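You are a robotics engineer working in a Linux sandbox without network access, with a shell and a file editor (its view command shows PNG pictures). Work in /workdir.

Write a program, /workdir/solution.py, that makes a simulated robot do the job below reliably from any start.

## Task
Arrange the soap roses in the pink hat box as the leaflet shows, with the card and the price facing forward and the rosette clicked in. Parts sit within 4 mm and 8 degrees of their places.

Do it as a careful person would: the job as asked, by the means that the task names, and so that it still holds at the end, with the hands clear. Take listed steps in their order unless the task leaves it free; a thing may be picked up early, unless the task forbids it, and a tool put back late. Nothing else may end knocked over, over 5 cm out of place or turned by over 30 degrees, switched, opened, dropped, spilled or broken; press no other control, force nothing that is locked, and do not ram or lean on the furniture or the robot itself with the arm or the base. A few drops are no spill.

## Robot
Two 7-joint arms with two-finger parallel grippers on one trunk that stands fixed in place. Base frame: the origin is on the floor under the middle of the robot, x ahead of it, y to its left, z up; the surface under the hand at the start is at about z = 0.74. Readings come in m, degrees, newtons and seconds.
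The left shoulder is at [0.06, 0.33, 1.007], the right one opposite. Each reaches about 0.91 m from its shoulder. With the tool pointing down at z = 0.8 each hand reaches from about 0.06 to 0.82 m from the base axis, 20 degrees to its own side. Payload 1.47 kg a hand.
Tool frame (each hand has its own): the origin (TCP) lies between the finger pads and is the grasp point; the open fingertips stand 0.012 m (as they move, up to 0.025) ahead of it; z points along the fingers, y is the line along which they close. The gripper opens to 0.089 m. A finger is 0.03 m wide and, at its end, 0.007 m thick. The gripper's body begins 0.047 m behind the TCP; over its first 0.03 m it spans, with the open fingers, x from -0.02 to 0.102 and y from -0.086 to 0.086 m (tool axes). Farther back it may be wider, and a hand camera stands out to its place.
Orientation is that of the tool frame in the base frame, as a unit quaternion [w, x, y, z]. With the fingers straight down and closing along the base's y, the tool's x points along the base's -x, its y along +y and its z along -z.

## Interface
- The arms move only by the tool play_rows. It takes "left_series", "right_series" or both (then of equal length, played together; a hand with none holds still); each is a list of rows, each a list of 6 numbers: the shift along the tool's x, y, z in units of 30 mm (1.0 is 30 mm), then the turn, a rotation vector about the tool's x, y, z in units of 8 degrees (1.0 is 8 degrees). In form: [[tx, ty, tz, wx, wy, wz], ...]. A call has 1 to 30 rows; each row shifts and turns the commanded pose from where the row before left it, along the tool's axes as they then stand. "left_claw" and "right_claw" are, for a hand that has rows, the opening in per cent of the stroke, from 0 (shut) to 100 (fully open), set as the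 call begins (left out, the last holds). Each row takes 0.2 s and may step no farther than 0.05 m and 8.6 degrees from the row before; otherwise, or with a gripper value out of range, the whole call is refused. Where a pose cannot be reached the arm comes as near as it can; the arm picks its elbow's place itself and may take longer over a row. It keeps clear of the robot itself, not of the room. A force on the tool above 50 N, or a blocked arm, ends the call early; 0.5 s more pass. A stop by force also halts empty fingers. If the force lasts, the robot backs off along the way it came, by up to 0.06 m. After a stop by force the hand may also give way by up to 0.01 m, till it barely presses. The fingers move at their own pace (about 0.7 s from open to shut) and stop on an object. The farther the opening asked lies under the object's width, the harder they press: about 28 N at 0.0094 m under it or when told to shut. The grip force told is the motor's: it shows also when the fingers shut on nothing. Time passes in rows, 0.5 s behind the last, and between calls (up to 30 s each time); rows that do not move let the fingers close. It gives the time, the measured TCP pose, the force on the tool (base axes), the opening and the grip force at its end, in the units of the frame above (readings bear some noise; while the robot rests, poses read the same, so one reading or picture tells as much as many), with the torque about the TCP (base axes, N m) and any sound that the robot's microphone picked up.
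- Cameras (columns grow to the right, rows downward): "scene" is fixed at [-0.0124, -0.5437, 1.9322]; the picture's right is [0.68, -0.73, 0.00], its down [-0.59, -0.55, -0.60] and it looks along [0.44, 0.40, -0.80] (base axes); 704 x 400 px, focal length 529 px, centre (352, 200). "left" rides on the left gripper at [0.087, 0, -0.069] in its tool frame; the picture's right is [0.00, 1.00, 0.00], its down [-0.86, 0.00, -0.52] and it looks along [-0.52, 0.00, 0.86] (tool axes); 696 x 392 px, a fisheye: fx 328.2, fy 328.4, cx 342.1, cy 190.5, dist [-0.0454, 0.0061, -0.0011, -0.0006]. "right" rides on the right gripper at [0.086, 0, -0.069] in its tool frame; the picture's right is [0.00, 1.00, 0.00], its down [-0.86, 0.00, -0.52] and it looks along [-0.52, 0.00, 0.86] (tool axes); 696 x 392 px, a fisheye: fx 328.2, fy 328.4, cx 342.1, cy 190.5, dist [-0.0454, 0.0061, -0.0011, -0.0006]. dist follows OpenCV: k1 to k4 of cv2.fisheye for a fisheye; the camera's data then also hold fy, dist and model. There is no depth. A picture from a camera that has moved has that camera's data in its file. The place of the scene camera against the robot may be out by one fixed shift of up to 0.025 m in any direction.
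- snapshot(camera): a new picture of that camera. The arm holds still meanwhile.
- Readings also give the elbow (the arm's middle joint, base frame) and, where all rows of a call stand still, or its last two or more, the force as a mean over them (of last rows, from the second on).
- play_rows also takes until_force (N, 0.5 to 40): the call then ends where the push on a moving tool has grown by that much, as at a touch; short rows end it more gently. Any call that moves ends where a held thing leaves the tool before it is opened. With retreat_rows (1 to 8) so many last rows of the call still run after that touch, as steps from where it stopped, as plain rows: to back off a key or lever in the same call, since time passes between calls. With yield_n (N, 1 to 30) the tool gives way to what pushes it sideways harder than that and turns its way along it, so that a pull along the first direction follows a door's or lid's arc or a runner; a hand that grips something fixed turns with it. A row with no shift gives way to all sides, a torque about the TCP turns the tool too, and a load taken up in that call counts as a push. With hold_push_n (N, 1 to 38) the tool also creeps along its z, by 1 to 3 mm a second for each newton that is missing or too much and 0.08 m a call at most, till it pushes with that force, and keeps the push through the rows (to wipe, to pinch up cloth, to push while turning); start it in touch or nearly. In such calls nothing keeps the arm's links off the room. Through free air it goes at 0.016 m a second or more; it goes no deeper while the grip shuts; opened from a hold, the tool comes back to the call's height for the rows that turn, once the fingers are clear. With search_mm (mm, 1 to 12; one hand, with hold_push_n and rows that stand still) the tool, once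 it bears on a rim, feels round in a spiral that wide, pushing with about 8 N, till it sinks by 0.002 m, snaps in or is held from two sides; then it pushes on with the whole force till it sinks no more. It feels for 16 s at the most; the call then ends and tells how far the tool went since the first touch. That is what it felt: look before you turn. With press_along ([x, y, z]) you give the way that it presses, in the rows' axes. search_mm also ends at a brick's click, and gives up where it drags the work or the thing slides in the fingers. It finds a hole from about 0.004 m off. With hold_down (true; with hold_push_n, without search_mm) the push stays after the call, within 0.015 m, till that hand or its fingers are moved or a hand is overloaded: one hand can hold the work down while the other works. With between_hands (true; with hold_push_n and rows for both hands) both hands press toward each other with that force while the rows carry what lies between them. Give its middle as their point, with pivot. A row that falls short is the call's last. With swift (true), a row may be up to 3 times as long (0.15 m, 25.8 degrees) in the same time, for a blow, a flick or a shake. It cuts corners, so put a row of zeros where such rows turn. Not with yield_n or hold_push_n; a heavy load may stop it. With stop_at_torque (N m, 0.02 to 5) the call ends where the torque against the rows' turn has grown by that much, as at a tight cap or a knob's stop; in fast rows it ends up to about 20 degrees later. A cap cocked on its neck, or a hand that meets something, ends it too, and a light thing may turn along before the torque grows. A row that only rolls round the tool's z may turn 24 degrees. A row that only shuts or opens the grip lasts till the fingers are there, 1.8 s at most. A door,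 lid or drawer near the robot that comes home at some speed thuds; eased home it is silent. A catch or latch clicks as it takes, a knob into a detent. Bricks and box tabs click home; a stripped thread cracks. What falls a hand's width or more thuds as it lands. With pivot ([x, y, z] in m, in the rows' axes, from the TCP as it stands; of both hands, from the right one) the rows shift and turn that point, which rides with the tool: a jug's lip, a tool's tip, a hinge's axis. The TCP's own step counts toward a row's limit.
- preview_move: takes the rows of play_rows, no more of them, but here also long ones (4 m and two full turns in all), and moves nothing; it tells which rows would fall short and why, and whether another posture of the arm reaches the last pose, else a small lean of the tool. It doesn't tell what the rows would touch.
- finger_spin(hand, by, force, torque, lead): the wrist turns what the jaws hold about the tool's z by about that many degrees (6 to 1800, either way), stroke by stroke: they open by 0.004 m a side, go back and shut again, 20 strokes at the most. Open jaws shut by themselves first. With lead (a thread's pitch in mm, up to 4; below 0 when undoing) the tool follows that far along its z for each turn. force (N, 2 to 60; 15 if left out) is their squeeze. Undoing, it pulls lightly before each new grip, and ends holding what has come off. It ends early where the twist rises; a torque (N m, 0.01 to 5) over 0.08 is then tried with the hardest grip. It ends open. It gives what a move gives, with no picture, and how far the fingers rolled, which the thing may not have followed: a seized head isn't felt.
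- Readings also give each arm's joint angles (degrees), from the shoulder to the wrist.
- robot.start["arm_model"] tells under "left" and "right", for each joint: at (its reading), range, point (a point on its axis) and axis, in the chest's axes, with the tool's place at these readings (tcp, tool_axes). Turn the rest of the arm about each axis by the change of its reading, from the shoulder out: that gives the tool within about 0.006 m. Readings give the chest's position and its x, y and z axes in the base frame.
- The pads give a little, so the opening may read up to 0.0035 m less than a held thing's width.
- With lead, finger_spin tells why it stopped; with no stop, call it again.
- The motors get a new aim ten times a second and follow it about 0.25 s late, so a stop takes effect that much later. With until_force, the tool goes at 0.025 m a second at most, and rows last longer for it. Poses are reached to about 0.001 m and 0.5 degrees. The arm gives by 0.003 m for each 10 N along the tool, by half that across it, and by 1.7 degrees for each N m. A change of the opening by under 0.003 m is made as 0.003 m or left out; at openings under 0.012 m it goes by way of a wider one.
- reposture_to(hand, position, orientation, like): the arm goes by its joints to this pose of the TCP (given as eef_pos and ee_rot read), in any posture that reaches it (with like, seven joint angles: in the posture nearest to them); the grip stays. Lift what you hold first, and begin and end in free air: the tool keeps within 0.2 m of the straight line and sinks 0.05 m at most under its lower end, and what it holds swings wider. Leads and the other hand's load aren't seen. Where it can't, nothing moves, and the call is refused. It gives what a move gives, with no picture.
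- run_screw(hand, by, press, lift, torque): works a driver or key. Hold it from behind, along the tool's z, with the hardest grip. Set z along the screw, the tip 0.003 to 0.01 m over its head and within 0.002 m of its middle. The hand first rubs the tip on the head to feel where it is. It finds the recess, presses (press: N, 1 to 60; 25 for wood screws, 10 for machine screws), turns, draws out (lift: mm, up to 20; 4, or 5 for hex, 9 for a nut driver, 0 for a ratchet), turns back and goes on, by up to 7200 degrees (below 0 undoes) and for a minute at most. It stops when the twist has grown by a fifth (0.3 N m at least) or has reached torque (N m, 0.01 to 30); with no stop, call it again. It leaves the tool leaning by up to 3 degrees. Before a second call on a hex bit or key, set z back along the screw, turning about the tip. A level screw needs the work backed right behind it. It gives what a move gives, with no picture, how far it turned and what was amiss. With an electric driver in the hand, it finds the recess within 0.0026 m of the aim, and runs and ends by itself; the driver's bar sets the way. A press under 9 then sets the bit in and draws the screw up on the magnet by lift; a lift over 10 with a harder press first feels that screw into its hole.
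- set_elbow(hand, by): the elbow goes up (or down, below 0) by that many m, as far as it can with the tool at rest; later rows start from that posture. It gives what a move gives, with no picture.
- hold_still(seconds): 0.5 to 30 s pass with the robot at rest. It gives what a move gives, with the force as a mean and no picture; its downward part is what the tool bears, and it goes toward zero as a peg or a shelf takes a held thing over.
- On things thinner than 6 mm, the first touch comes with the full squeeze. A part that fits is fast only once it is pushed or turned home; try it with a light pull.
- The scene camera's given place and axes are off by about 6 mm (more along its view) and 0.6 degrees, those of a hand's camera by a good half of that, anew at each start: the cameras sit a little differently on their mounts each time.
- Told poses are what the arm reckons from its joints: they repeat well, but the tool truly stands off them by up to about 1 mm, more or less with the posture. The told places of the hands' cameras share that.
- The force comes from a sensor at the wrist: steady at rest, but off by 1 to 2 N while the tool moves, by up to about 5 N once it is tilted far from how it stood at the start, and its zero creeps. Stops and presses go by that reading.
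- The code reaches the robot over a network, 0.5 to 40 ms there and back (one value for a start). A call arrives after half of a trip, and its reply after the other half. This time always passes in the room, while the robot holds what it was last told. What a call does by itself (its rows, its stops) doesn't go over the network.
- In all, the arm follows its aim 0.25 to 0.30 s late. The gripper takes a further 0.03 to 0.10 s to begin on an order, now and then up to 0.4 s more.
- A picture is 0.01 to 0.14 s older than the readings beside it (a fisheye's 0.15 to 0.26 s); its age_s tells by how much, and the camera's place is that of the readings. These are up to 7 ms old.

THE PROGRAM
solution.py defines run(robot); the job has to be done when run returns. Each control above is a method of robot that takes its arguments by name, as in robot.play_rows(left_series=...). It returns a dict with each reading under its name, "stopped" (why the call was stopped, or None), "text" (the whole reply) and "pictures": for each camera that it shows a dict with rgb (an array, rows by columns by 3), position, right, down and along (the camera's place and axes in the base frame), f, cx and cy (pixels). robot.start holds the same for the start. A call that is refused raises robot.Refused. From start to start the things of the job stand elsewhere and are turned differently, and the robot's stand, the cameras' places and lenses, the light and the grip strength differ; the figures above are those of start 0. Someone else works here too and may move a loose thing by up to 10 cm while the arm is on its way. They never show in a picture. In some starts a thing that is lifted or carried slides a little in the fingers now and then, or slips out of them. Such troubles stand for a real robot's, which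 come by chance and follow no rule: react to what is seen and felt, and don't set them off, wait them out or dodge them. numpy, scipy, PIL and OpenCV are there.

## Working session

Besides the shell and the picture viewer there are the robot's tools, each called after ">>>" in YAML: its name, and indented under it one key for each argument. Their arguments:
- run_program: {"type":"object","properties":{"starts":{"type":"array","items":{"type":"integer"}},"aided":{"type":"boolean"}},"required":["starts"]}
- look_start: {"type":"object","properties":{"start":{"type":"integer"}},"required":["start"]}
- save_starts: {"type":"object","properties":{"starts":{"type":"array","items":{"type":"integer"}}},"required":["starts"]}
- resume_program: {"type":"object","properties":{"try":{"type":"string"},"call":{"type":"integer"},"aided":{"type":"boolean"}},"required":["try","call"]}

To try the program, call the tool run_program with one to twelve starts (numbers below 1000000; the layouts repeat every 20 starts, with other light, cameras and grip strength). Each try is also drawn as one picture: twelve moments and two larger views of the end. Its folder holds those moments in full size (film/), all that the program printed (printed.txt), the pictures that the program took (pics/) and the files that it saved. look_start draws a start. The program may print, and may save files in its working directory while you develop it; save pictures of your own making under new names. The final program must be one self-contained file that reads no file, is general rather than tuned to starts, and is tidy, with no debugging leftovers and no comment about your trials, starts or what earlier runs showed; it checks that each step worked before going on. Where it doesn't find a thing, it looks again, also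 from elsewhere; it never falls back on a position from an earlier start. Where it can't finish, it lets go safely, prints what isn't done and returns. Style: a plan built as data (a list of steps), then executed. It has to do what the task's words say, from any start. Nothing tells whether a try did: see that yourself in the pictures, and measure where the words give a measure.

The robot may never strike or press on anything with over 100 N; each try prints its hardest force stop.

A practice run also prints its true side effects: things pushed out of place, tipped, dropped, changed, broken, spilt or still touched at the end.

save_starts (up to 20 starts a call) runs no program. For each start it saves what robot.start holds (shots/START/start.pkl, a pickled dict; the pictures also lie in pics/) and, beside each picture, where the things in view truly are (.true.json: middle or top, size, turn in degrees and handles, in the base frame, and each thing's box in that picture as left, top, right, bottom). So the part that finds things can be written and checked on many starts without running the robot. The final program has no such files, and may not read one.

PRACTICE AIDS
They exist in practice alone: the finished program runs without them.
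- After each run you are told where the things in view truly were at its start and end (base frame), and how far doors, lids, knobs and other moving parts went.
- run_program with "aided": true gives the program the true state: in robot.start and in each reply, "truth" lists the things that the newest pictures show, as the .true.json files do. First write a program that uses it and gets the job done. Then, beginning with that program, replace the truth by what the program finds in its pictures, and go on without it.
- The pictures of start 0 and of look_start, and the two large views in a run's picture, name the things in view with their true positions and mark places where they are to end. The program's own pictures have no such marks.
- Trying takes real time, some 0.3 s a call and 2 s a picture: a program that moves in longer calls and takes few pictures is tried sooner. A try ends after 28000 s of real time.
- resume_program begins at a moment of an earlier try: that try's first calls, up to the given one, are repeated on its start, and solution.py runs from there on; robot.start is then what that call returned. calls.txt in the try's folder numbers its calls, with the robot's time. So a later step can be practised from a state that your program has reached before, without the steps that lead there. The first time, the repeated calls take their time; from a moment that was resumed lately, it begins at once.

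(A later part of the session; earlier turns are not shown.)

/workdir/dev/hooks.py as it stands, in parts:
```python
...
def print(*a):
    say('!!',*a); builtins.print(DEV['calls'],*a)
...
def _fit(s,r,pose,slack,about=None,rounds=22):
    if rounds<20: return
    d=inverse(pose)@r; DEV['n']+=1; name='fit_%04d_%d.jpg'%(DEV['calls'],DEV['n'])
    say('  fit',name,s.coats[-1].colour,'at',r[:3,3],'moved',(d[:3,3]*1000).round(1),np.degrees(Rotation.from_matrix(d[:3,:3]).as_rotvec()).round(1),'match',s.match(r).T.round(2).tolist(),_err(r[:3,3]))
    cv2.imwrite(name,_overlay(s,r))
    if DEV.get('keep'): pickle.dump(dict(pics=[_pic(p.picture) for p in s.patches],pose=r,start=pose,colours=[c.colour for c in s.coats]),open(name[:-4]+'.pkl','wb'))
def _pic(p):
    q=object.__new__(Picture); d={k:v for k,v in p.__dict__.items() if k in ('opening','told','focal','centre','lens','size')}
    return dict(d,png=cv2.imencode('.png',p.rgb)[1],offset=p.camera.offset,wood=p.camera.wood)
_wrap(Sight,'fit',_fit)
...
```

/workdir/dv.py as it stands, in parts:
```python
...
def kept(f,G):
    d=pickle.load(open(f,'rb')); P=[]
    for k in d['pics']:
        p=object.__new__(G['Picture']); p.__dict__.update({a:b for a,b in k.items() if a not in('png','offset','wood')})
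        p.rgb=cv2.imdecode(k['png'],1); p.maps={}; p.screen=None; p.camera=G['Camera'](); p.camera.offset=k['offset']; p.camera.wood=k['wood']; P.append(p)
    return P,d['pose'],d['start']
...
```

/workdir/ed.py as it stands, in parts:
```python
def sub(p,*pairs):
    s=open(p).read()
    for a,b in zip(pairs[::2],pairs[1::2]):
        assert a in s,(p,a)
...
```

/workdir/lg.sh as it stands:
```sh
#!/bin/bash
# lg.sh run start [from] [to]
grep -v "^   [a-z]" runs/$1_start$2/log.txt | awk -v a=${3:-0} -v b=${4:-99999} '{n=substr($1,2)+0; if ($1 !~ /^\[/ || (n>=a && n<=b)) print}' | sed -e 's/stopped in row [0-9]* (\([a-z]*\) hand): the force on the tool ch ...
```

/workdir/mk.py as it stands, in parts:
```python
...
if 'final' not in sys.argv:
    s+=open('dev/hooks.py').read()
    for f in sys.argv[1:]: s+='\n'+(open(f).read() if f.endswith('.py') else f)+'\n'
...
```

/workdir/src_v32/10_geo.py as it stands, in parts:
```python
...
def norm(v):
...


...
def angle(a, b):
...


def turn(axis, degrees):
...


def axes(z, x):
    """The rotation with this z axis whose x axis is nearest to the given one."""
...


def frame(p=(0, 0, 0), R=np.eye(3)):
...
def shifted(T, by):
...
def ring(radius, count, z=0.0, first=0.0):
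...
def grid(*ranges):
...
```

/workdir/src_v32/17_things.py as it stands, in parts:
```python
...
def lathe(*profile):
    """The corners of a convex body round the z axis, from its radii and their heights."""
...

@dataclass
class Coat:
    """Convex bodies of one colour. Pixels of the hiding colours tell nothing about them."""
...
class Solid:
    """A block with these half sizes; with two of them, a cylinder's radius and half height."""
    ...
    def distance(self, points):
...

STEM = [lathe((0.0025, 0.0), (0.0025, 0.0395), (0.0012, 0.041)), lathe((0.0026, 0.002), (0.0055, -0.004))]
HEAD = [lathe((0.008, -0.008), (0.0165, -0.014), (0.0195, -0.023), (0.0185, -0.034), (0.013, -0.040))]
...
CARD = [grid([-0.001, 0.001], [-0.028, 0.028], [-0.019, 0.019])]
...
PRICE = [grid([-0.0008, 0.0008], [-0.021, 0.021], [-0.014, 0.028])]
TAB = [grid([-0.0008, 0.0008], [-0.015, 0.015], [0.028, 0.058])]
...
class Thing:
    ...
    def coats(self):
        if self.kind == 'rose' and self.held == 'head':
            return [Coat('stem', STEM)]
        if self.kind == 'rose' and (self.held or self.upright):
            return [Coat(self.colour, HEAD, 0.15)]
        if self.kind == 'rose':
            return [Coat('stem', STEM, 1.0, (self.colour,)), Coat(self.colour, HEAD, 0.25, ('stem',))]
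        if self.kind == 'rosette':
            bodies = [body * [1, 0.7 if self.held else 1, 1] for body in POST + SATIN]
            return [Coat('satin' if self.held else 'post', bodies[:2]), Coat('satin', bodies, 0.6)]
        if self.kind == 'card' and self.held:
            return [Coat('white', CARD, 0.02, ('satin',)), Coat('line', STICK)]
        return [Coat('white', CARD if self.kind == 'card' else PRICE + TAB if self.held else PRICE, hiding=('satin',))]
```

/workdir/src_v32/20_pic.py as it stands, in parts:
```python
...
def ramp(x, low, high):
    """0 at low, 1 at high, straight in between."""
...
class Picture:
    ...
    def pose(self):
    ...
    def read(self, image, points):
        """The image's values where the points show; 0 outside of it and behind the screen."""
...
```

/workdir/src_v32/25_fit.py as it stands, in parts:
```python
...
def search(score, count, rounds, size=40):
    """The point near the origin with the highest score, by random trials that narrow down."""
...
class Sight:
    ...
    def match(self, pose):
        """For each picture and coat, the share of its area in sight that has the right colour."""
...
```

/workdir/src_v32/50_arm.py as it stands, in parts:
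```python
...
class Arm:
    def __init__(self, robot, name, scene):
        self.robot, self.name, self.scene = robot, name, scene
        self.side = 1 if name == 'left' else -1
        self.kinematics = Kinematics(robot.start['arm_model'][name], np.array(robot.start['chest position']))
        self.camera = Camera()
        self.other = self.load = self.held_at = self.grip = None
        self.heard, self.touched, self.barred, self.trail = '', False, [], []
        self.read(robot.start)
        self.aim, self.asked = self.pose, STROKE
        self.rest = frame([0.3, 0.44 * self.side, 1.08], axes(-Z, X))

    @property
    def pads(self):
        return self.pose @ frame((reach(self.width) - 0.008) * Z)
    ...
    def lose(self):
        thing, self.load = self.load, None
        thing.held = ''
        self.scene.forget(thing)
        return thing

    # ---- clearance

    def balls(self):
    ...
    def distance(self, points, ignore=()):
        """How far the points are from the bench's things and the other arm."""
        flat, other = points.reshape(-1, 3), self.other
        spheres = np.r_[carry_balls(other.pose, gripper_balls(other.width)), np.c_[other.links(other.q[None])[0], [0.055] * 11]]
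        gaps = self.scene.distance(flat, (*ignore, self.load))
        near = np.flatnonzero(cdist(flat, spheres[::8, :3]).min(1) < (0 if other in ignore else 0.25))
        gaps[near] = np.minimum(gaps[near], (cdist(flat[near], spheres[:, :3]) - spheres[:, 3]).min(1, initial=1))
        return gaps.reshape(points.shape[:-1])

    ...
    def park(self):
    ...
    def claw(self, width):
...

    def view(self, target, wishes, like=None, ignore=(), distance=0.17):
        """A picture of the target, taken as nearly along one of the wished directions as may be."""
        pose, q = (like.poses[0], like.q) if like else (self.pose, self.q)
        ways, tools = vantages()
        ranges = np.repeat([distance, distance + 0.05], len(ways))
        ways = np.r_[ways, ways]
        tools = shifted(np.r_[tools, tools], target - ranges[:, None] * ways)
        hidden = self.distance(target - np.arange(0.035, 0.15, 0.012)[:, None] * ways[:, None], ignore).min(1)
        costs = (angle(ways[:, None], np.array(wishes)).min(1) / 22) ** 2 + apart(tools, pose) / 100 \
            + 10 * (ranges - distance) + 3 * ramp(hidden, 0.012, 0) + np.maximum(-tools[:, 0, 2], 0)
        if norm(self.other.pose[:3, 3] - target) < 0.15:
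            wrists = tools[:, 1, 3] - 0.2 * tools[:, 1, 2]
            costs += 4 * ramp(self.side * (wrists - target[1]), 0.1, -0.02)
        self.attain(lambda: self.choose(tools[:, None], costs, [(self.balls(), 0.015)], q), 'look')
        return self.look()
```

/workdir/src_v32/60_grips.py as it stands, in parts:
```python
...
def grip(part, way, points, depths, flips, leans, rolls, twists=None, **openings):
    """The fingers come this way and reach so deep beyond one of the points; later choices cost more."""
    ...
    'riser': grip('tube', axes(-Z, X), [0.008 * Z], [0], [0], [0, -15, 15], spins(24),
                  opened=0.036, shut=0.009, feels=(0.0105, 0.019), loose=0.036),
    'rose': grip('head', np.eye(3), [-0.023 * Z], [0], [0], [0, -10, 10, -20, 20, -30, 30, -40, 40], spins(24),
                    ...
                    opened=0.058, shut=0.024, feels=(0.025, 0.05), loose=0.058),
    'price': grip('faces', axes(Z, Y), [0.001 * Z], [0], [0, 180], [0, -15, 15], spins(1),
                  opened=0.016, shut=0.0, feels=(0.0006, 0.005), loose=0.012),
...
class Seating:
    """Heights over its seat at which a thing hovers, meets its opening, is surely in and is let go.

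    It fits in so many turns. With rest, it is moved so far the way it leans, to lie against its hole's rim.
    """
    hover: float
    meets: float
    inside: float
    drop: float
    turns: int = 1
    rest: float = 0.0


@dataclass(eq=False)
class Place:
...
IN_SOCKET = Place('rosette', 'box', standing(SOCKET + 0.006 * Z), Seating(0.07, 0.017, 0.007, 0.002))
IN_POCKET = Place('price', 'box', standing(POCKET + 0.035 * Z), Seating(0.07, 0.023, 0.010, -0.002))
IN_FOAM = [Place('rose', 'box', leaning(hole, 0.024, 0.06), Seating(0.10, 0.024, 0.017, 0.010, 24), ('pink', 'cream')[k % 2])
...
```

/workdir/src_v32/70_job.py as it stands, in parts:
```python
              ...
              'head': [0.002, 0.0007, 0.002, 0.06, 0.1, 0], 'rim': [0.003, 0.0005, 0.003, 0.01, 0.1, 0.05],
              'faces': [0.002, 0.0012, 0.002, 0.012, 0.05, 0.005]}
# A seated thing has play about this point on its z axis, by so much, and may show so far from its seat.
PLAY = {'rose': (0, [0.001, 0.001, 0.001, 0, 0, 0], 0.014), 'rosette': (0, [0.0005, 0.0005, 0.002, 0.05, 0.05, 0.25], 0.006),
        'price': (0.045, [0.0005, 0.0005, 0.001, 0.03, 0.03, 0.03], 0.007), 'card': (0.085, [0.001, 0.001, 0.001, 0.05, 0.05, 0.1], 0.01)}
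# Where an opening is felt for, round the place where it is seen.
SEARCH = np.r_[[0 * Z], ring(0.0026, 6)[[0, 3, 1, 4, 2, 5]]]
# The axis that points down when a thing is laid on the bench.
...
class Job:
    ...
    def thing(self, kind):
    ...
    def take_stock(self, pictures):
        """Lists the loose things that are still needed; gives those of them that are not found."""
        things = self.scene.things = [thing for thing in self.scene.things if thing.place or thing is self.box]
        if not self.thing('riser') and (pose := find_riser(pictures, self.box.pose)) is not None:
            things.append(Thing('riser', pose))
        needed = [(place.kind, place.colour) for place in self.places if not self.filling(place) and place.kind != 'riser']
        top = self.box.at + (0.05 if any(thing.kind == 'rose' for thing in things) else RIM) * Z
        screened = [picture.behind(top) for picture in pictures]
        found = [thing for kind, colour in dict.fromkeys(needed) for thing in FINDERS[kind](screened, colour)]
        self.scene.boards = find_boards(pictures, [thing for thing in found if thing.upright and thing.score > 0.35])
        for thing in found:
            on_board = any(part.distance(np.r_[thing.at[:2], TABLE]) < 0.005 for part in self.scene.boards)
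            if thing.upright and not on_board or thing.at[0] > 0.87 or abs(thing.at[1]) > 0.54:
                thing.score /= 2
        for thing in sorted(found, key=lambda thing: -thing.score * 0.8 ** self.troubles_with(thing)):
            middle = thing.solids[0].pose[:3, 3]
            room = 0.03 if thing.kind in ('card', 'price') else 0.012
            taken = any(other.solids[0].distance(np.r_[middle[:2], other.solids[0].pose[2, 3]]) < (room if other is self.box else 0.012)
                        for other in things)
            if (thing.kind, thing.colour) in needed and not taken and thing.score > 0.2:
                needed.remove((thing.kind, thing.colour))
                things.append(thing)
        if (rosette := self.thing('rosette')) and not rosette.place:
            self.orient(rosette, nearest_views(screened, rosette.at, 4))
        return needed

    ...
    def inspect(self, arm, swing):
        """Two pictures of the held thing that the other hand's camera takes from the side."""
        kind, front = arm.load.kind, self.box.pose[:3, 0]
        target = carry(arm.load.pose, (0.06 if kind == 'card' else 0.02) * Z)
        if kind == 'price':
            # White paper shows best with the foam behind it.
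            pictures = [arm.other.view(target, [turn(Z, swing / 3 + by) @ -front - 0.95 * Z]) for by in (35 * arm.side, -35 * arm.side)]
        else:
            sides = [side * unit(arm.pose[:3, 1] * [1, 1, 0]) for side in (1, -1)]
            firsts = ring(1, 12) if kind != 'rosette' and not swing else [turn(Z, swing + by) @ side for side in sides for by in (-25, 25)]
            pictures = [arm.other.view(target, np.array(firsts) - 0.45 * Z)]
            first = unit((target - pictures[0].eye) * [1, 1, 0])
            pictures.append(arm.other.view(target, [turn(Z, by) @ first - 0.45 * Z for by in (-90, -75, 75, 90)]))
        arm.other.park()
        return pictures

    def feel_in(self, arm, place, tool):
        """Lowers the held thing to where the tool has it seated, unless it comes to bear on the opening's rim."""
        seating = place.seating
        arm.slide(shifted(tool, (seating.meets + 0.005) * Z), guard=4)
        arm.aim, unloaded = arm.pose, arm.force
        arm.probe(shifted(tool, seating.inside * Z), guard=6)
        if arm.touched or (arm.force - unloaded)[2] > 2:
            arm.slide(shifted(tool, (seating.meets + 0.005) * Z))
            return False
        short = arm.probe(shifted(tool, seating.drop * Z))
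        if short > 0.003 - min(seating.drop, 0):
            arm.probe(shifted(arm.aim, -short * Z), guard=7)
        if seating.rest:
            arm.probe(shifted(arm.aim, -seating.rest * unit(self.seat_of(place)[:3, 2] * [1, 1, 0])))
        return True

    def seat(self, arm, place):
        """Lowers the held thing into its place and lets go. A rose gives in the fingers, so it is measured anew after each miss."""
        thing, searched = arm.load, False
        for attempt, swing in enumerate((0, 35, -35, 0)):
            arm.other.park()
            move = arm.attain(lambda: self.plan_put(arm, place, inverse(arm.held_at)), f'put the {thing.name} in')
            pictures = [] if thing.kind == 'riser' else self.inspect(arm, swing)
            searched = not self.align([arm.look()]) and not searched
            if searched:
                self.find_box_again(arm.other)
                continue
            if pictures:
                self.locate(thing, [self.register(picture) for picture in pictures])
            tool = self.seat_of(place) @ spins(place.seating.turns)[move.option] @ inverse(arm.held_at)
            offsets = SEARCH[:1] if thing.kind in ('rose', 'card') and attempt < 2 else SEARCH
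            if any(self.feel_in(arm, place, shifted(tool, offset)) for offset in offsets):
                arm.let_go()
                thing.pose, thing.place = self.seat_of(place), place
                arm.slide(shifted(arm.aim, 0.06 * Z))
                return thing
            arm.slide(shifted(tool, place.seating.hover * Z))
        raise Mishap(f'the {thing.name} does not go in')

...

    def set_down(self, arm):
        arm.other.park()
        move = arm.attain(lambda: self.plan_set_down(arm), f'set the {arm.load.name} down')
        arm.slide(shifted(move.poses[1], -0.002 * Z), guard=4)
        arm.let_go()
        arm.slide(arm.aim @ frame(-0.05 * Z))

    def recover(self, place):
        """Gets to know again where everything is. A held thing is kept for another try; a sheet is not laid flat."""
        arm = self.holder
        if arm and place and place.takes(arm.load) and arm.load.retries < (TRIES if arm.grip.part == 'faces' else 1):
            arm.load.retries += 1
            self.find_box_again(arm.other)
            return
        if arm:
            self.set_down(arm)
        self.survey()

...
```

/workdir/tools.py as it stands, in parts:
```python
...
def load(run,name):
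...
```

```bash
cd /workdir; cat fake.py; cat t20.py; cat t10.py; ls runs | tail -30; df -h . | tail -1
```

```text
"""Offline kinematic dry run of the planner on logged surveys."""
from dv import *
import sys,time,traceback
exec(src())
class Fake:
    class Refused(Exception): pass
    def __init__(s,start):
        s.start=start; s.st={k:v for k,v in start.items() if k.startswith(('left_','right_'))}; s.n=0; s.swings=0
        s.K={h:Kinematics(start['arm_model'][h],np.array(start['chest position'])) for h in ('left','right')}
    def T(s,h):
        w,*v=s.st[h+'_ee_rot']; return frame(s.st[h+'_eef_pos'],Rotation.from_quat([*v,w]).as_matrix())
    def put(s,h,T,q):
        x,y,z,w=Rotation.from_matrix(T[:3,:3]).as_quat(); s.st.update({h+'_eef_pos':T[:3,3],h+'_ee_rot':[w,x,y,z],h+'_joint angles':np.degrees(q)})
    def reply(s): s.n+=1; return dict(s.st,stopped=None,heard='snap')
    def reposture_to(s,hand,position,orientation,like):
        w,*v=orientation; s.put(hand,frame(position,Rotation.from_quat([*v,w]).as_matrix()),np.radians(like)); s.swings+=1; return s.reply()
    def hold_still(s,seconds): return s.reply()
    def play_rows(s,**a):
        for h in ('left','right'):
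            if h+'_series' in a:
                T=s.T(h); q=np.radians(s.st[h+'_joint angles']); assert len(a[h+'_series'])<=30
                for r in np.array(a[h+'_series'],float):
                    T=nudged(T,np.r_[r[:3]*.03,np.radians(r[3:]*8)]); qq,ok=s.K[h].follow(T[None],q[None],steps=8); q=qq[0]
                s.short=getattr(s,'short',0)+(not ok[0])
                s.put(h,T,q)
                if h+'_claw' in a:
                    w=a[h+'_claw']/100*STROKE; s.st[h+'_grip_width']=s.felt if s.felt and w<s.felt else w
        return s.reply()
    felt=0
def setup(s):
    L,P,box,ris=calibrated(s,globals(),('survey',))
    robot=Fake(L['start']); job=Job(robot,[st.place for st in PLAN if st.place])
    job.box=Thing('box',box); job.scene.things=[job.box]; job.take_stock(P); job.scene.learn_heights(P)
    return robot,job,P
def dry(s,verbose=False):
    robot,job,P=setup(s); t0=time.time()
    import types
    def look(self): robot.reply(); robot.reply(); return types.SimpleNamespace(eye=carry(self.pose,CAMERA[:3,3]))
    Arm.look=look
    ins=job.inspect; sep=[]
    def inspect(arm,sw):
        r=ins(arm,sw); d=[p.eye-arm.load.at for p in r]
        if len(r)>1: sep.append(round(abs(wrap(azimuth(d[0])-azimuth(d[1])))))
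        else: sep.append((round(azimuth(d[0])),round(90-angle(d[0],Z))))
        return r
    job.inspect=inspect
    job.measure_box=lambda *a:(job.box.pose,0,0)
    job.locate=job.orient=job.align=job.verify=job.track_box=lambda *a,**k:5
    co=job.close_on
    def close_on(arm,thing,grip,*a,**k):
        robot.felt=np.mean(grip.feels)
        try: return co(arm,thing,grip,*a,**k)
        finally: robot.felt=0
    job.close_on=close_on
    pt=job.plan_transfer; out=[]
    def plan_transfer(place,things):
        r=pt(place,things)
        out.append('NONE' if r is None else '%s%s%s:%.1f'%(r.arm.name[0],r.grip.part[0].upper(),'D'*(r.grip.sits is None and not r.thing.upright)+'T'*(r.grip.sits is not None and r.grip.opened>.03),r.cost)); return r
    job.plan_transfer=plan_transfer
    for a in job.arms: robot.put(a.name,a.rest,a.kinematics.solve(a.rest)[0][0]); a.read(robot.reply()); a.aim=a.pose
    if abs(wrap(180-azimuth(job.box.pose[:3,0])))>40 and 'turn' not in sys.argv: job.move_box(frame(job.box.at,turn(Z,180)))
    for st in PLAN[1:]:
        try: st.action(job,*[st.place] if st.place else [])
        except Mishap as e:
            print('  ',s,st.name,e,[ (t.at.round(2),t.pose[:3,2].round(1)) for t in job.scene.things if st.place and not t.place and (t.kind,t.colour)==(st.place.kind,st.place.colour)][:2])
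            for arm in job.arms:
                if arm.load and arm.load in job.scene.things: job.scene.things.remove(arm.load)
                arm.load=None
                robot.put(arm.name,arm.rest,arm.kinematics.solve(arm.rest)[0][0]); arm.read(robot.reply()); arm.aim=arm.pose
    print(s,' '.join(out),'calls',robot.n,'short',getattr(robot,'short',0),'swings',robot.swings,'sep',*sep,'%.0fs'%(time.time()-t0),flush=True)
    return job
if __name__=='__main__':
    for s in map(int,filter(str.isdigit,sys.argv[1:])): dry(s)
from t10 import *
class R: start=log(20)['start']
def mkjob(box,skip=(),riser=0):
    job=Job(R,[s.place for s in PLAN if s.place]); job.box=Thing('box',box); job.scene.things=[job.box]
    job.scene.things.append(Thing('riser',box@ON_KEY.pose@frame(R=turn(Z,riser)),place=ON_KEY))
    for p in job.places[1:]:
        if p not in skip: job.scene.things.append(Thing(p.kind,job.seat_of(p),p.colour,place=p))
    return job
if __name__=='__main__':
    import time
    P=surveys('026_start79')[-1]
    job=mkjob(frame([0.6251,0.0525,.81],turn(Z,177.7)),[IN_POCKET,IN_TUBE]+IN_RISER[:2]+IN_RISER[3:],0); t=time.time()
    print(job.track_box(sorted(P,key=lambda p:norm(p.eye-job.box.at))[:4]),job.box.at,azimuth(job.box.pose[:3,0]),time.time()-t)
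    P=surveys('026_start77')[-1]
    job=mkjob(frame([0.632,0.026,.81],turn(Z,167)),[IN_FOAM[9],IN_TUBE,IN_RISER[0]])
    print(job.track_box(sorted(P,key=lambda p:norm(p.eye-job.box.at))[:4]),job.box.at,azimuth(job.box.pose[:3,0]))
    print(job.take_stock(P),[(t.name,t.at,t.pose[:3,2],t.score) for t in job.scene.things if not t.place])
    job.scene.learn_heights(P)
    job.scene.things=[t for t in job.scene.things if t.place or t.colour!='cream']
    t=Thing('rose',frame([0.524,0.033,0.753],axes(heading(113)*.966-.259*Z,Z)),'cream'); 
    for u in (heading(113),heading(-67)):
        t.pose=frame([0.524,0.033,0.753],axes(u*.966-.259*Z,Z)); job.scene.things.append(t)
        r=job.plan_transfer(IN_FOAM[9],[t]); print(r and (r.arm.name,r.grip.part,r.cost,r.move.poses[2][:3,2]))
        job.scene.things.pop()
    for s in range(20,40):
        L,P,box,ris=calibrated(s,globals(),('survey',)); out=[]
        job=Job(R,[s.place for s in PLAN if s.place]); job.box=Thing('box',box); job.scene.things=[job.box]
        for d,a in (([.06,-.05,0],25),([-.03,.08,0],-28)):
            job.box.pose=frame(box[:3,3]+d,turn(Z,a)@box[:3,:3]); ok=job.track_box(sorted(P,key=lambda p:norm(p.eye-job.box.at))[:4]); out.append((ok,round(norm(job.box.at-box[:3,3])*1000),round(apart(job.box.pose,box))))
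        job.box.pose=box; print(s,out,job.take_stock(P),'%.2f'%min(t.score for t in job.scene.things if t.score))
from dv import *
import sys,json,re
from tr import T
exec(src())
def cams(run):
    C={}
    for f in sorted(glob.glob(f'runs/{run}/fit_*.pkl'))[:12]:
        for p in kept(f,globals())[0]:
            C[tuple(p.camera.offset[:3,3].round(6))]=p
    out={}
    for p in C.values():
        for h in ('left','right'):
            d=json.load(open(f'runs/{run}/pics/000_{h}.json'))
            if np.allclose(p.centre,[d['cx'],d['cy']],atol=.01) and np.allclose(p.focal[0],d['f'],atol=.01): out[h]=p.camera
    return out
def surveys(run):
    F=sorted([f for f in glob.glob(f'runs/{run}/pics/*.png') if 'scene' not in f],key=lambda f:int(os.path.basename(f).split('_')[0])); C=cams(run); out=[]
    hi=[abs(json.load(open(f[:-4]+'.json'))['position'][2]-1.09)<.004 for f in F]; k=0
    while k<len(F)-11:
        if all(hi[k:k+12]): out.append([shot(f,globals(),C[f.split('_')[-1][:-4]],0.0) for f in F[k:k+12]]); out[-1][0].name=F[k]; k+=12
        else: k+=1
    return out
if __name__=='__main__':
  for run in sys.argv[1:]:
    S=surveys(run); print(run,[os.path.basename(s[0].name) for s in S]); P=S[-1]; tr=T(run)
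    print(' truth',{(t['name'][:4],tuple(t['centre']),t['yaw'],t['tilt']) for c,_,th in tr[-400:] for t in th if 'rose' in t['name'] and t['tilt']>20 and t['centre'][2]<.8 and not any(norm(np.array(t['centre'])-u['centre'])<.003 for u in tr[30][2])})
    for c in ('cream','pink','red'): print([(c,t.at.round(3),round(azimuth(t.pose[:3,2])-90),round(angle(t.pose[:3,2],-Z)),round(float(t.score),2)) for t in find_roses(P,c) if t.score>.3 and not t.upright])
026_start80
026_start82
027_start70
027_start72
027_start75
027_start77
027_start78
027_start82
028_start78
029_start78
030_start78
031_start102
031_start86
031_start90
031_start92
031_start95
031_start98
032_start103
032_start104
032_start105
032_start106
032_start107
032_start108
032_start109
032_start110
032_start111
032_start112
033_start107
034_start107
035_start107
/dev/vda        252G  7.7G   74G  10% /
```

```bash
cd /workdir && cat > p1.py <<'EOF'
from ed import *
sub('src/50_arm.py',
"""        self.rest = frame([0.3, 0.44 * self.side, 1.08], axes(-Z, X))
""","""        self.rest = frame([0.3, 0.44 * self.side, 1.08], axes(-Z, X))
        # The robot's own parts that may be in the way: the camera's pole and the other arm's column.
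        self.trunk = [Solid(frame([-0.09, 0, 1.3]), (0.12, 0.7)), Solid(frame([0.06, -0.33 * self.side, 0.9]), (0.17, 0.2))]
""",
'''"""How far the points are from the bench's things and the other arm."""''','''"""How far the points are from the bench's things, the trunk and the other arm."""''',
"""        gaps = self.scene.distance(flat, (*ignore, self.load))
""","""        gaps = self.scene.distance(flat, (*ignore, self.load))
        near = np.flatnonzero(flat[:, 0] < 0.3)
        gaps[near] = np.min([gaps[near]] + [part.distance(flat[near]) for part in self.trunk], 0)
""",
"""            thing.held = ''
        self.claw(self.grip.loose)
""","""            thing.held = ''
        if self.width > self.asked + 0.012:
            # A squeezed thing would jump if it were set free at once.
            self.claw(self.width - 0.004)
        self.claw(self.grip.loose)
""",
"""    def view(self, target, wishes, like=None, ignore=(), distance=0.17):
        \"\"\"A picture of the target, taken as nearly along one of the wished directions as may be.\"\"\"
""","""    def view(self, target, wishes, like=None, ignore=(), distance=0.17, unlike=None):
        \"\"\"A picture of the target, taken as nearly along one of the wished directions as may be, and unlike a given picture.\"\"\"
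""",
"""        if norm(self.other.pose[:3, 3] - target) < 0.15:
""","""        if unlike:
            costs += 10 * ramp(angle(ways, target - unlike.eye), 42, 25)
        if norm(self.other.pose[:3, 3] - target) < 0.15:
""")
sub('src/60_grips.py',"feels=(0.0105, 0.019)","feels=(0.0096, 0.019)",
"'price': grip('faces',","'price': grip('plate',",
"""    It fits in so many turns. With rest, it is moved so far the way it leans, to lie against its hole's rim.
""","""    It fits in so many turns. With rest, it is moved so far the way it leans, to lie against its hole's rim.
    Its opening is felt for within the given distance and with the given force.
""",
"""    rest: float = 0.0
""","""    rest: float = 0.0
    search: float = 0.0026
    force: float = 6.0
""",
"Seating(0.07, 0.023, 0.010, -0.002))","Seating(0.07, 0.023, 0.010, -0.002, search=0.0016, force=4.0))")
sub('src/17_things.py',
"""@dataclass
class Coat:""","""def price_end(grown):
    \"\"\"The part of the price that stands out of the fingers, grown by this much at its edges.\"\"\"
    return [grid([-0.0008, 0.0008], [-half - grown, half + grown], [0.008, end + grown]) for half, end in ((0.021, 0.028), (0.015, 0.058))]


@dataclass
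class Coat:""",
"""        return [Coat('white', CARD if self.kind == 'card' else PRICE + TAB if self.held else PRICE, hiding=('satin',))]""",
"""        if self.kind == 'price' and self.held:
            # Only its edges count, so that white things behind it do not draw it their way.
            return [Coat('white', price_end(grown), weight, ('satin',)) for grown, weight in ((0, 2), (0.003, -1), (-0.003, -1))]
        return [Coat('white', CARD if self.kind == 'card' else PRICE, hiding=('satin',))]""")
sub('src/70_job.py',
"""              'faces': [0.002, 0.0012, 0.002, 0.012, 0.05, 0.005]}""",
"""              'faces': [0.002, 0.0012, 0.002, 0.012, 0.05, 0.005], 'plate': [0.002, 0.0004, 0.002, 0.004, 0.05, 0.004]}""",
"0.05, 0.05, 0.25], 0.006)","0.05, 0.05, 0.25], 0.012)",
"SEARCH = np.r_[[0 * Z], ring(0.0026, 6)[[0, 3, 1, 4, 2, 5]]]","SEARCH = np.r_[[0 * Z], ring(1, 6)[[0, 3, 1, 4, 2, 5]]]",
"""            pictures = [arm.other.view(target, [turn(Z, swing / 3 + by) @ -front - 0.95 * Z]) for by in (35 * arm.side, -35 * arm.side)]
""","""            wishes = [turn(Z, swing / 3 + by * arm.side) @ -front - 0.95 * Z for by in (35, -35, 145, -145)]
            pictures = [arm.other.view(target, wishes[:1])]
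            pictures.append(arm.other.view(target, wishes, unlike=pictures[0]))
""",
"for by in (-90, -75, 75, 90)]))","for by in (-90, -75, 75, 90)], unlike=pictures[0]))",
"seating.inside * Z), guard=6)","seating.inside * Z), guard=seating.force)",
"A rose gives in the fingers, so it is measured anew after each miss.","What gives in the fingers is measured anew after a miss.",
"""            offsets = SEARCH[:1] if thing.kind in ('rose', 'card') and attempt < 2 else SEARCH
            if any(self.feel_in(arm, place, shifted(tool, offset)) for offset in offsets):
""","""            offsets = SEARCH if thing.kind in ('riser', 'rosette') else (SEARCH[:1], SEARCH[:1], SEARCH[:4], SEARCH[4:])[attempt]
            if any(self.feel_in(arm, place, shifted(tool, place.seating.search * offset)) for offset in offsets):
""",
"(TRIES if arm.grip.part == 'faces' else 1)","(TRIES if arm.load.kind in SHEETS else 1)",
"room = 0.03 if thing.kind in ('card', 'price') else 0.012","room = 0.03 if thing.kind in SHEETS else 0.012",
"""    def set_down(self, arm):
        arm.other.park()
""","""    def set_down(self, arm):
        with suppress(Mishap):
            arm.other.park()
""")
sub('src/17_things.py',"""STEM = [lathe(""","""SHEETS = ('card', 'price')
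STEM = [lathe(""")
sub('dev/hooks.py',"start=pose,colours","start=pose,about=about,slack=slack,colours","offset=p.camera.offset,","offset=p.camera.offset,shift=p.camera.shift,")
sub('dv.py',"not in('png','offset','wood')","not in('png','offset','wood','shift')","p.camera.wood=k['wood'];","p.camera.wood=k['wood']; p.camera.shift=k.get('shift',np.zeros(3));")
EOF
python p1.py && grep -h -E "^   (price|card)" runs/03[12]_*/log.txt | awk '{print $1,$(NF-1),$NF}' | sort | uniq -c | awk '{printf "%s:%s(%s) ",$2,$3,$1}'; ls runs/032_start111 | grep -v fit_; ls runs/032_start111/film
```

```text
card:0.24(1) card:0.25(1) card:0.28(1) card:0.44(1) card:0.45(1) card:0.52(2) card:0.53(2) card:0.54(5) card:0.55(3) card:0.56(3) card:0.57(3) card:0.58(2) card:0.59(4) card:0.62(1) card:0.63(1) card:0.66(1) card:0.68(2) card:0.69(5) card:0.70(4) card:0.71(6) card:0.72(7) card:0.73(3) card:0.74(1) price:0.32(1) price:0.37(2) price:0.38(7) price:0.39(4) price:0.41(1) price:0.43(1) price:0.44(1) price:0.48(1) price:0.50(2) price:0.52(2) price:0.53(2) price:0.56(1) price:0.58(1) price:0.62(1) price:0.63(2) price:0.64(2) price:0.66(1) price:0.67(3) price:0.69(1) audit.jpg
calls.txt
film
film.png
log.txt
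pics
printed.txt
solution.py
truth.txt
00_0s.png
01_47s.png
02_129s.png
03_208s.png
04_316s.png
05_481s.png
06_734s.png
07_912s.png
08_1122s.png
09_1384s.png
10_1799s.png
11_2194s.png
```

View /workdir/start0/pics/000_scene.png

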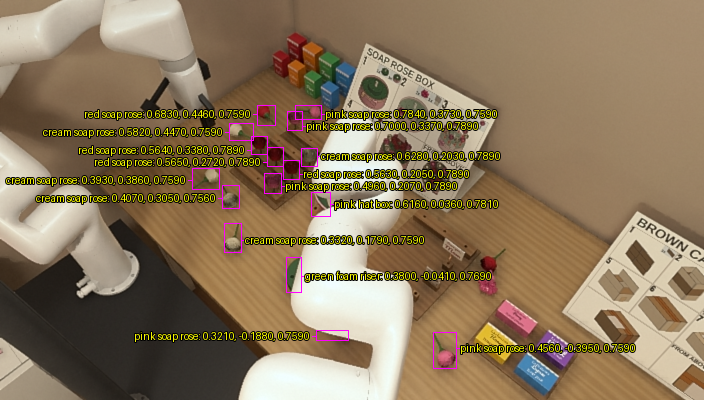

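```bash
cd /workdir && cat > t25.py <<'EOF'
import glob,re
for d in sorted(glob.glob('runs/0[23]*_*')):
    try: L=open(d+'/log.txt').read().split('\n')
    except: continue
    C=open(d+'/calls.txt').read().split('\n')
    for i,l in enumerate(L):
        if 'slipped out' in l and l.startswith('['):
            n,t=re.match(r'\[(\d+) (\d+)s',l).groups()
            j=max(k for k in range(i) if re.search(r'claw \w+ 0\.0(33|24|09)? 0\.0',L[k]) and not L[k].endswith(' 0.0') and float(L[k].split()[-1])>.001)
            n0,t0=re.match(r'\[(\d+) (\d+)s',L[j]).groups()
            f=[x for x in L[j:i] if ' fit ' in x or 'box (' in x]
            print(d[5:],l.split('the ')[-2][:12],'call',n,'after',int(n)-int(n0),'calls',int(t)-int(t0),'s',L[j].split(']')[1].strip(),len(f))
EOF
python t25.py
```

```text
021_start48 pink rose sl call 543 after 2 calls 4 s claw right 0.0 0.0049 0
023_start54 pink rose sl call 669 after 2 calls 4 s claw left 0.0 0.0048 0
026_start70 cream rose s call 703 after 2 calls 3 s claw left 0.0 0.0047 0
026_start70 pink rose sl call 918 after 1 calls 1 s claw left 0.0 0.0047 0
026_start70 red rose sli call 1150 after 1 calls 2 s claw right 0.0 0.0047 0
026_start70 red rose sli call 1255 after 2 calls 3 s claw right 0.0 0.0047 0
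026_start70 red rose sli call 1307 after 1 calls 1 s claw right 0.0 0.0047 0
026_start72 cream rose s call 713 after 5 calls 9 s claw right 0.033 0.0393 0
026_start75 red rose sli call 957 after 5 calls 7 s claw right 0.033 0.0396 0
026_start77 pink rose sl call 487 after 5 calls 6 s claw right 0.033 0.0395 0
026_start77 cream rose s call 541 after 2 calls 4 s claw right 0.0 0.0047 0
026_start77 red rose sli call 1149 after 2 calls 4 s claw left 0.0 0.0047 0
026_start79 price slippe call 219 after 1 calls 1 s claw right 0.0 0.0017 0
026_start79 red rose sli call 1629 after 1 calls 1 s claw right 0.0 0.0048 0
026_start79 red rose sli call 2210 after 51 calls 66 s claw left 0.033 0.0392 13
026_start80 pink rose sl call 684 after 2 calls 4 s claw right 0.0 0.0043 0
027_start72 box slipped  call 112 after 8 calls 11 s claw left 0.0 0.0324 0
031_start92 box slipped  call 109 after 4 calls 5 s claw left 0.0 0.0324 0
032_start103 red rose sli call 926 after 4 calls 7 s claw right 0.0 0.0048 0
032_start105 price slippe call 235 after 1 calls 1 s claw right 0.0 0.0016 0
032_start110 pink rose sl call 858 after 3 calls 5 s claw left 0.0 0.0047 0
032_start111 pink rose sl call 509 after 5 calls 6 s claw right 0.033 0.0396 0
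032_start111 card slipped call 1081 after 2 calls 3 s claw right 0.0 0.0019 0
032_start112 pink rose sl call 390 after 5 calls 7 s claw left 0.033 0.0392 0
```

```bash
cd /workdir && ./lg.sh 032 105 225 330 | grep -v "box (" | head -30; grep -A22 "^\[2[3-9][0-9] .*STOCK" runs/032_start105/log.txt | grep -E "price|card"; echo; ./lg.sh 026 79 210 330 | grep -v "box (" | head -20;  grep -A22 "^\[2[2-9][0-9] .*STOCK" runs/026_start79/log.txt | grep -E "price|card"; grep "!!" runs/026_start79/log.txt | head -20
```

```text
[231 303s 368r] fit fit_0231_7.jpg white at [ 0.5615 -0.3293 0.8041] moved [-1.5 0.7 0.9] [ 0.1 -3. 0.2] match [[0.83, 0.95, 0.88]] true-est hat box price card [ 0.5 -0.7 -21.1]
[234 308s 371r] claw right 0.0 0.0016
[235 309s 372r] stop: play_rows the held thing left the tool; the comman None [0.6, 0.2, 0.4] [0.2, -0.4, -0.1]
[235 309s 372r] !! price in its pocket: the price slipped out of the fingers
[275 348s 408r] TRACK True [ 0.5803 -0.0195 0.8093] 178.7
[275 348s 430r] STOCK 
[275 348s 430r] wall 0.5900000000000001
[275 348s 431r] PLAN price [0.1 0.0467] (([ 0.56 , -0.33 , 0.805]), 'up', 'right', 'faces', 0.016, (4.7))
[287 377s 452r] fit fit_0287_8.jpg white at [ 0.5607 -0.3293 0.804 ] moved [-0.7 0.7 1. ] [-0.1 -4.5 -0.1] match [[0.84, 0.95, 0.89]] true-est pink soap rose [206.3 52.3 -45. ]
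[290 381s 455r] claw right 0.0 0.0016
[308 407s 488r] fit fit_0308_9.jpg white at [ 0.4797 -0.0649 0.9212] moved [ 0.1 -0.2 -1.5] [ 0.5 -0.1 -0.2] match [[0.88, 0.89]] true-est green foam riser [100.3 45.9 -82.2]
[310 414s 496r] stop: play_rows the force on the tool changed by as much None [0.6, -0.1, -0.2] [0.4, -0.4, -0.1]
[310 414s 496r] slide right 6 to [ 0.4789 -0.0643 0.8834] short 8.1 ang 0.2
[311 414s 496r] feel False f [ 0.3 -0.4 -0.3] h 28.5
[313 419s 504r] slide right 6 to [ 0.4815 -0.0643 0.8834] short 4.5 ang 0.5
[314 420s 505r] feel False f [-0.1 -0.3 -0.1] h 27.2
[316 425s 512r] slide right 6 to [ 0.4763 -0.0643 0.8834] short 1.8 ang 0.2
[317 426s 513r] feel False f [ 0.2 -0.3 -0.3] h 26.9
[319 431s 519r] slide right 6 to [ 0.4802 -0.0621 0.8834] short 3.0 ang 0.4
[320 432s 520r] feel False f [-0.1 -0.2 0. ] h 27.2
[322 437s 526r] slide right 6 to [ 0.4776 -0.0666 0.8834] short 2.0 ang 0.2
[323 438s 527r] feel False f [ 0. -0.8 -0.8] h 26.3
[325 443s 533r] slide right 6 to [ 0.4776 -0.0621 0.8834] short 0.5 ang 0.3
[326 446s 538r] slide right 5.0 to [ 0.4776 -0.0621 0.8714] short 0.8 ang 0.3
[326 446s 538r] feel True f [ 0.1 -0.4 -0.3] h -2.8
   card [ 0.628 -0.335  0.845] 0.68 ^ 
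   price [ 0.56  -0.33   0.805] 0.69 ^
[275 348s 431r] PLAN price  [0.1    0.0467] (array([ 0.56 , -0.33 ,  0.805]), 'up', 'right', 'faces', 0.016, np.float64(4.7))

[215 292s 448r] fit fit_0215_6.jpg white at [ 0.5454 -0.2637 0.8043] moved [-0.4 -1.2 0.7] [ 0.3 -2.1 3.7] match [[0.94, 0.84, 0.91]] true-est pink soap rose [-138.4 -130.3 -45.3]
[218 297s 454r] claw right 0.0 0.0017
[219 298s 457r] stop: play_rows stopped in row 2 (right hand): the held thing left the tool; the commanded pose is now the measured one None [0.2, 0.3, 0.1] [0.2, 0.3, 0.1]
[219 298s 457r] !! price in its pocket: the price slipped out of the fingers
[258 336s 521r] TRACK True [0.6249 0.0504 0.809 ] 177.9
[258 336s 535r] STOCK 
[258 336s 535r] !! price in its pocket: it is not in sight
[296 389s 609r] TRACK True [0.6248 0.0501 0.8089] 177.9
[296 389s 623r] STOCK 
[296 389s 623r] !! price in its pocket: it is not in sight
   card [ 0.61  -0.27   0.845] 0.29 ^
[258 336s 535r] !! price in its pocket: it is not in sight
   card [ 0.61  -0.27   0.845] 0.30 ^
[296 389s 623r] !! price in its pocket: it is not in sight
[219 298s 457r] !! price in its pocket: the price slipped out of the fingers
[258 336s 535r] !! price in its pocket: it is not in sight
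[296 389s 623r] !! price in its pocket: it is not in sight
[334 443s 687r] !! price in its pocket: it is not in sight
[372 497s 775r] !! price in its pocket: it is not in sight
[410 548s 855r] !! price in its pocket: it is not in sight
[1029 1510s 2089r] !! red rose in inner hole 3: the box is not in sight
[1041 1525s 2109r] !! red rose in inner hole 5: the box is not in sight
[1149 1674s 2265r] !! red rose in inner hole 2: the box is not in sight
[1161 1687s 2284r] !! red rose in inner hole 1: the box is not in sight
[1272 1843s 2454r] !! red rose in inner hole 3: the box is not in sight
[1284 1858s 2472r] !! red rose in inner hole 5: the box is not in sight
[1347 1940s 2554r] !! red rose in inner hole 2: the red rose lay badly and was moved to a free spot
[1406 2017s 2632r] !! red rose in inner hole 1: the red rose lay badly and was moved to a free spot
[1463 2090s 2709r] !! red rose in inner hole 3: the red rose lay badly and was moved to a free spot
[1520 2162s 2782r] !! red rose in inner hole 5: the red rose lay badly and was moved to a free spot
[1578 2239s 2860r] !! red rose in inner hole 2: the red rose lay badly and was moved to a free spot
[1629 2296s 2920r] !! red rose in inner hole 1: the red rose slipped out of the fingers
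[1685 2367s 2990r] !! red rose in inner hole 3: the red rose lay badly and was moved to a free spot
[1740 2436s 3059r] !! red rose in inner hole 5: the red rose lay badly and was moved to a free spot
```

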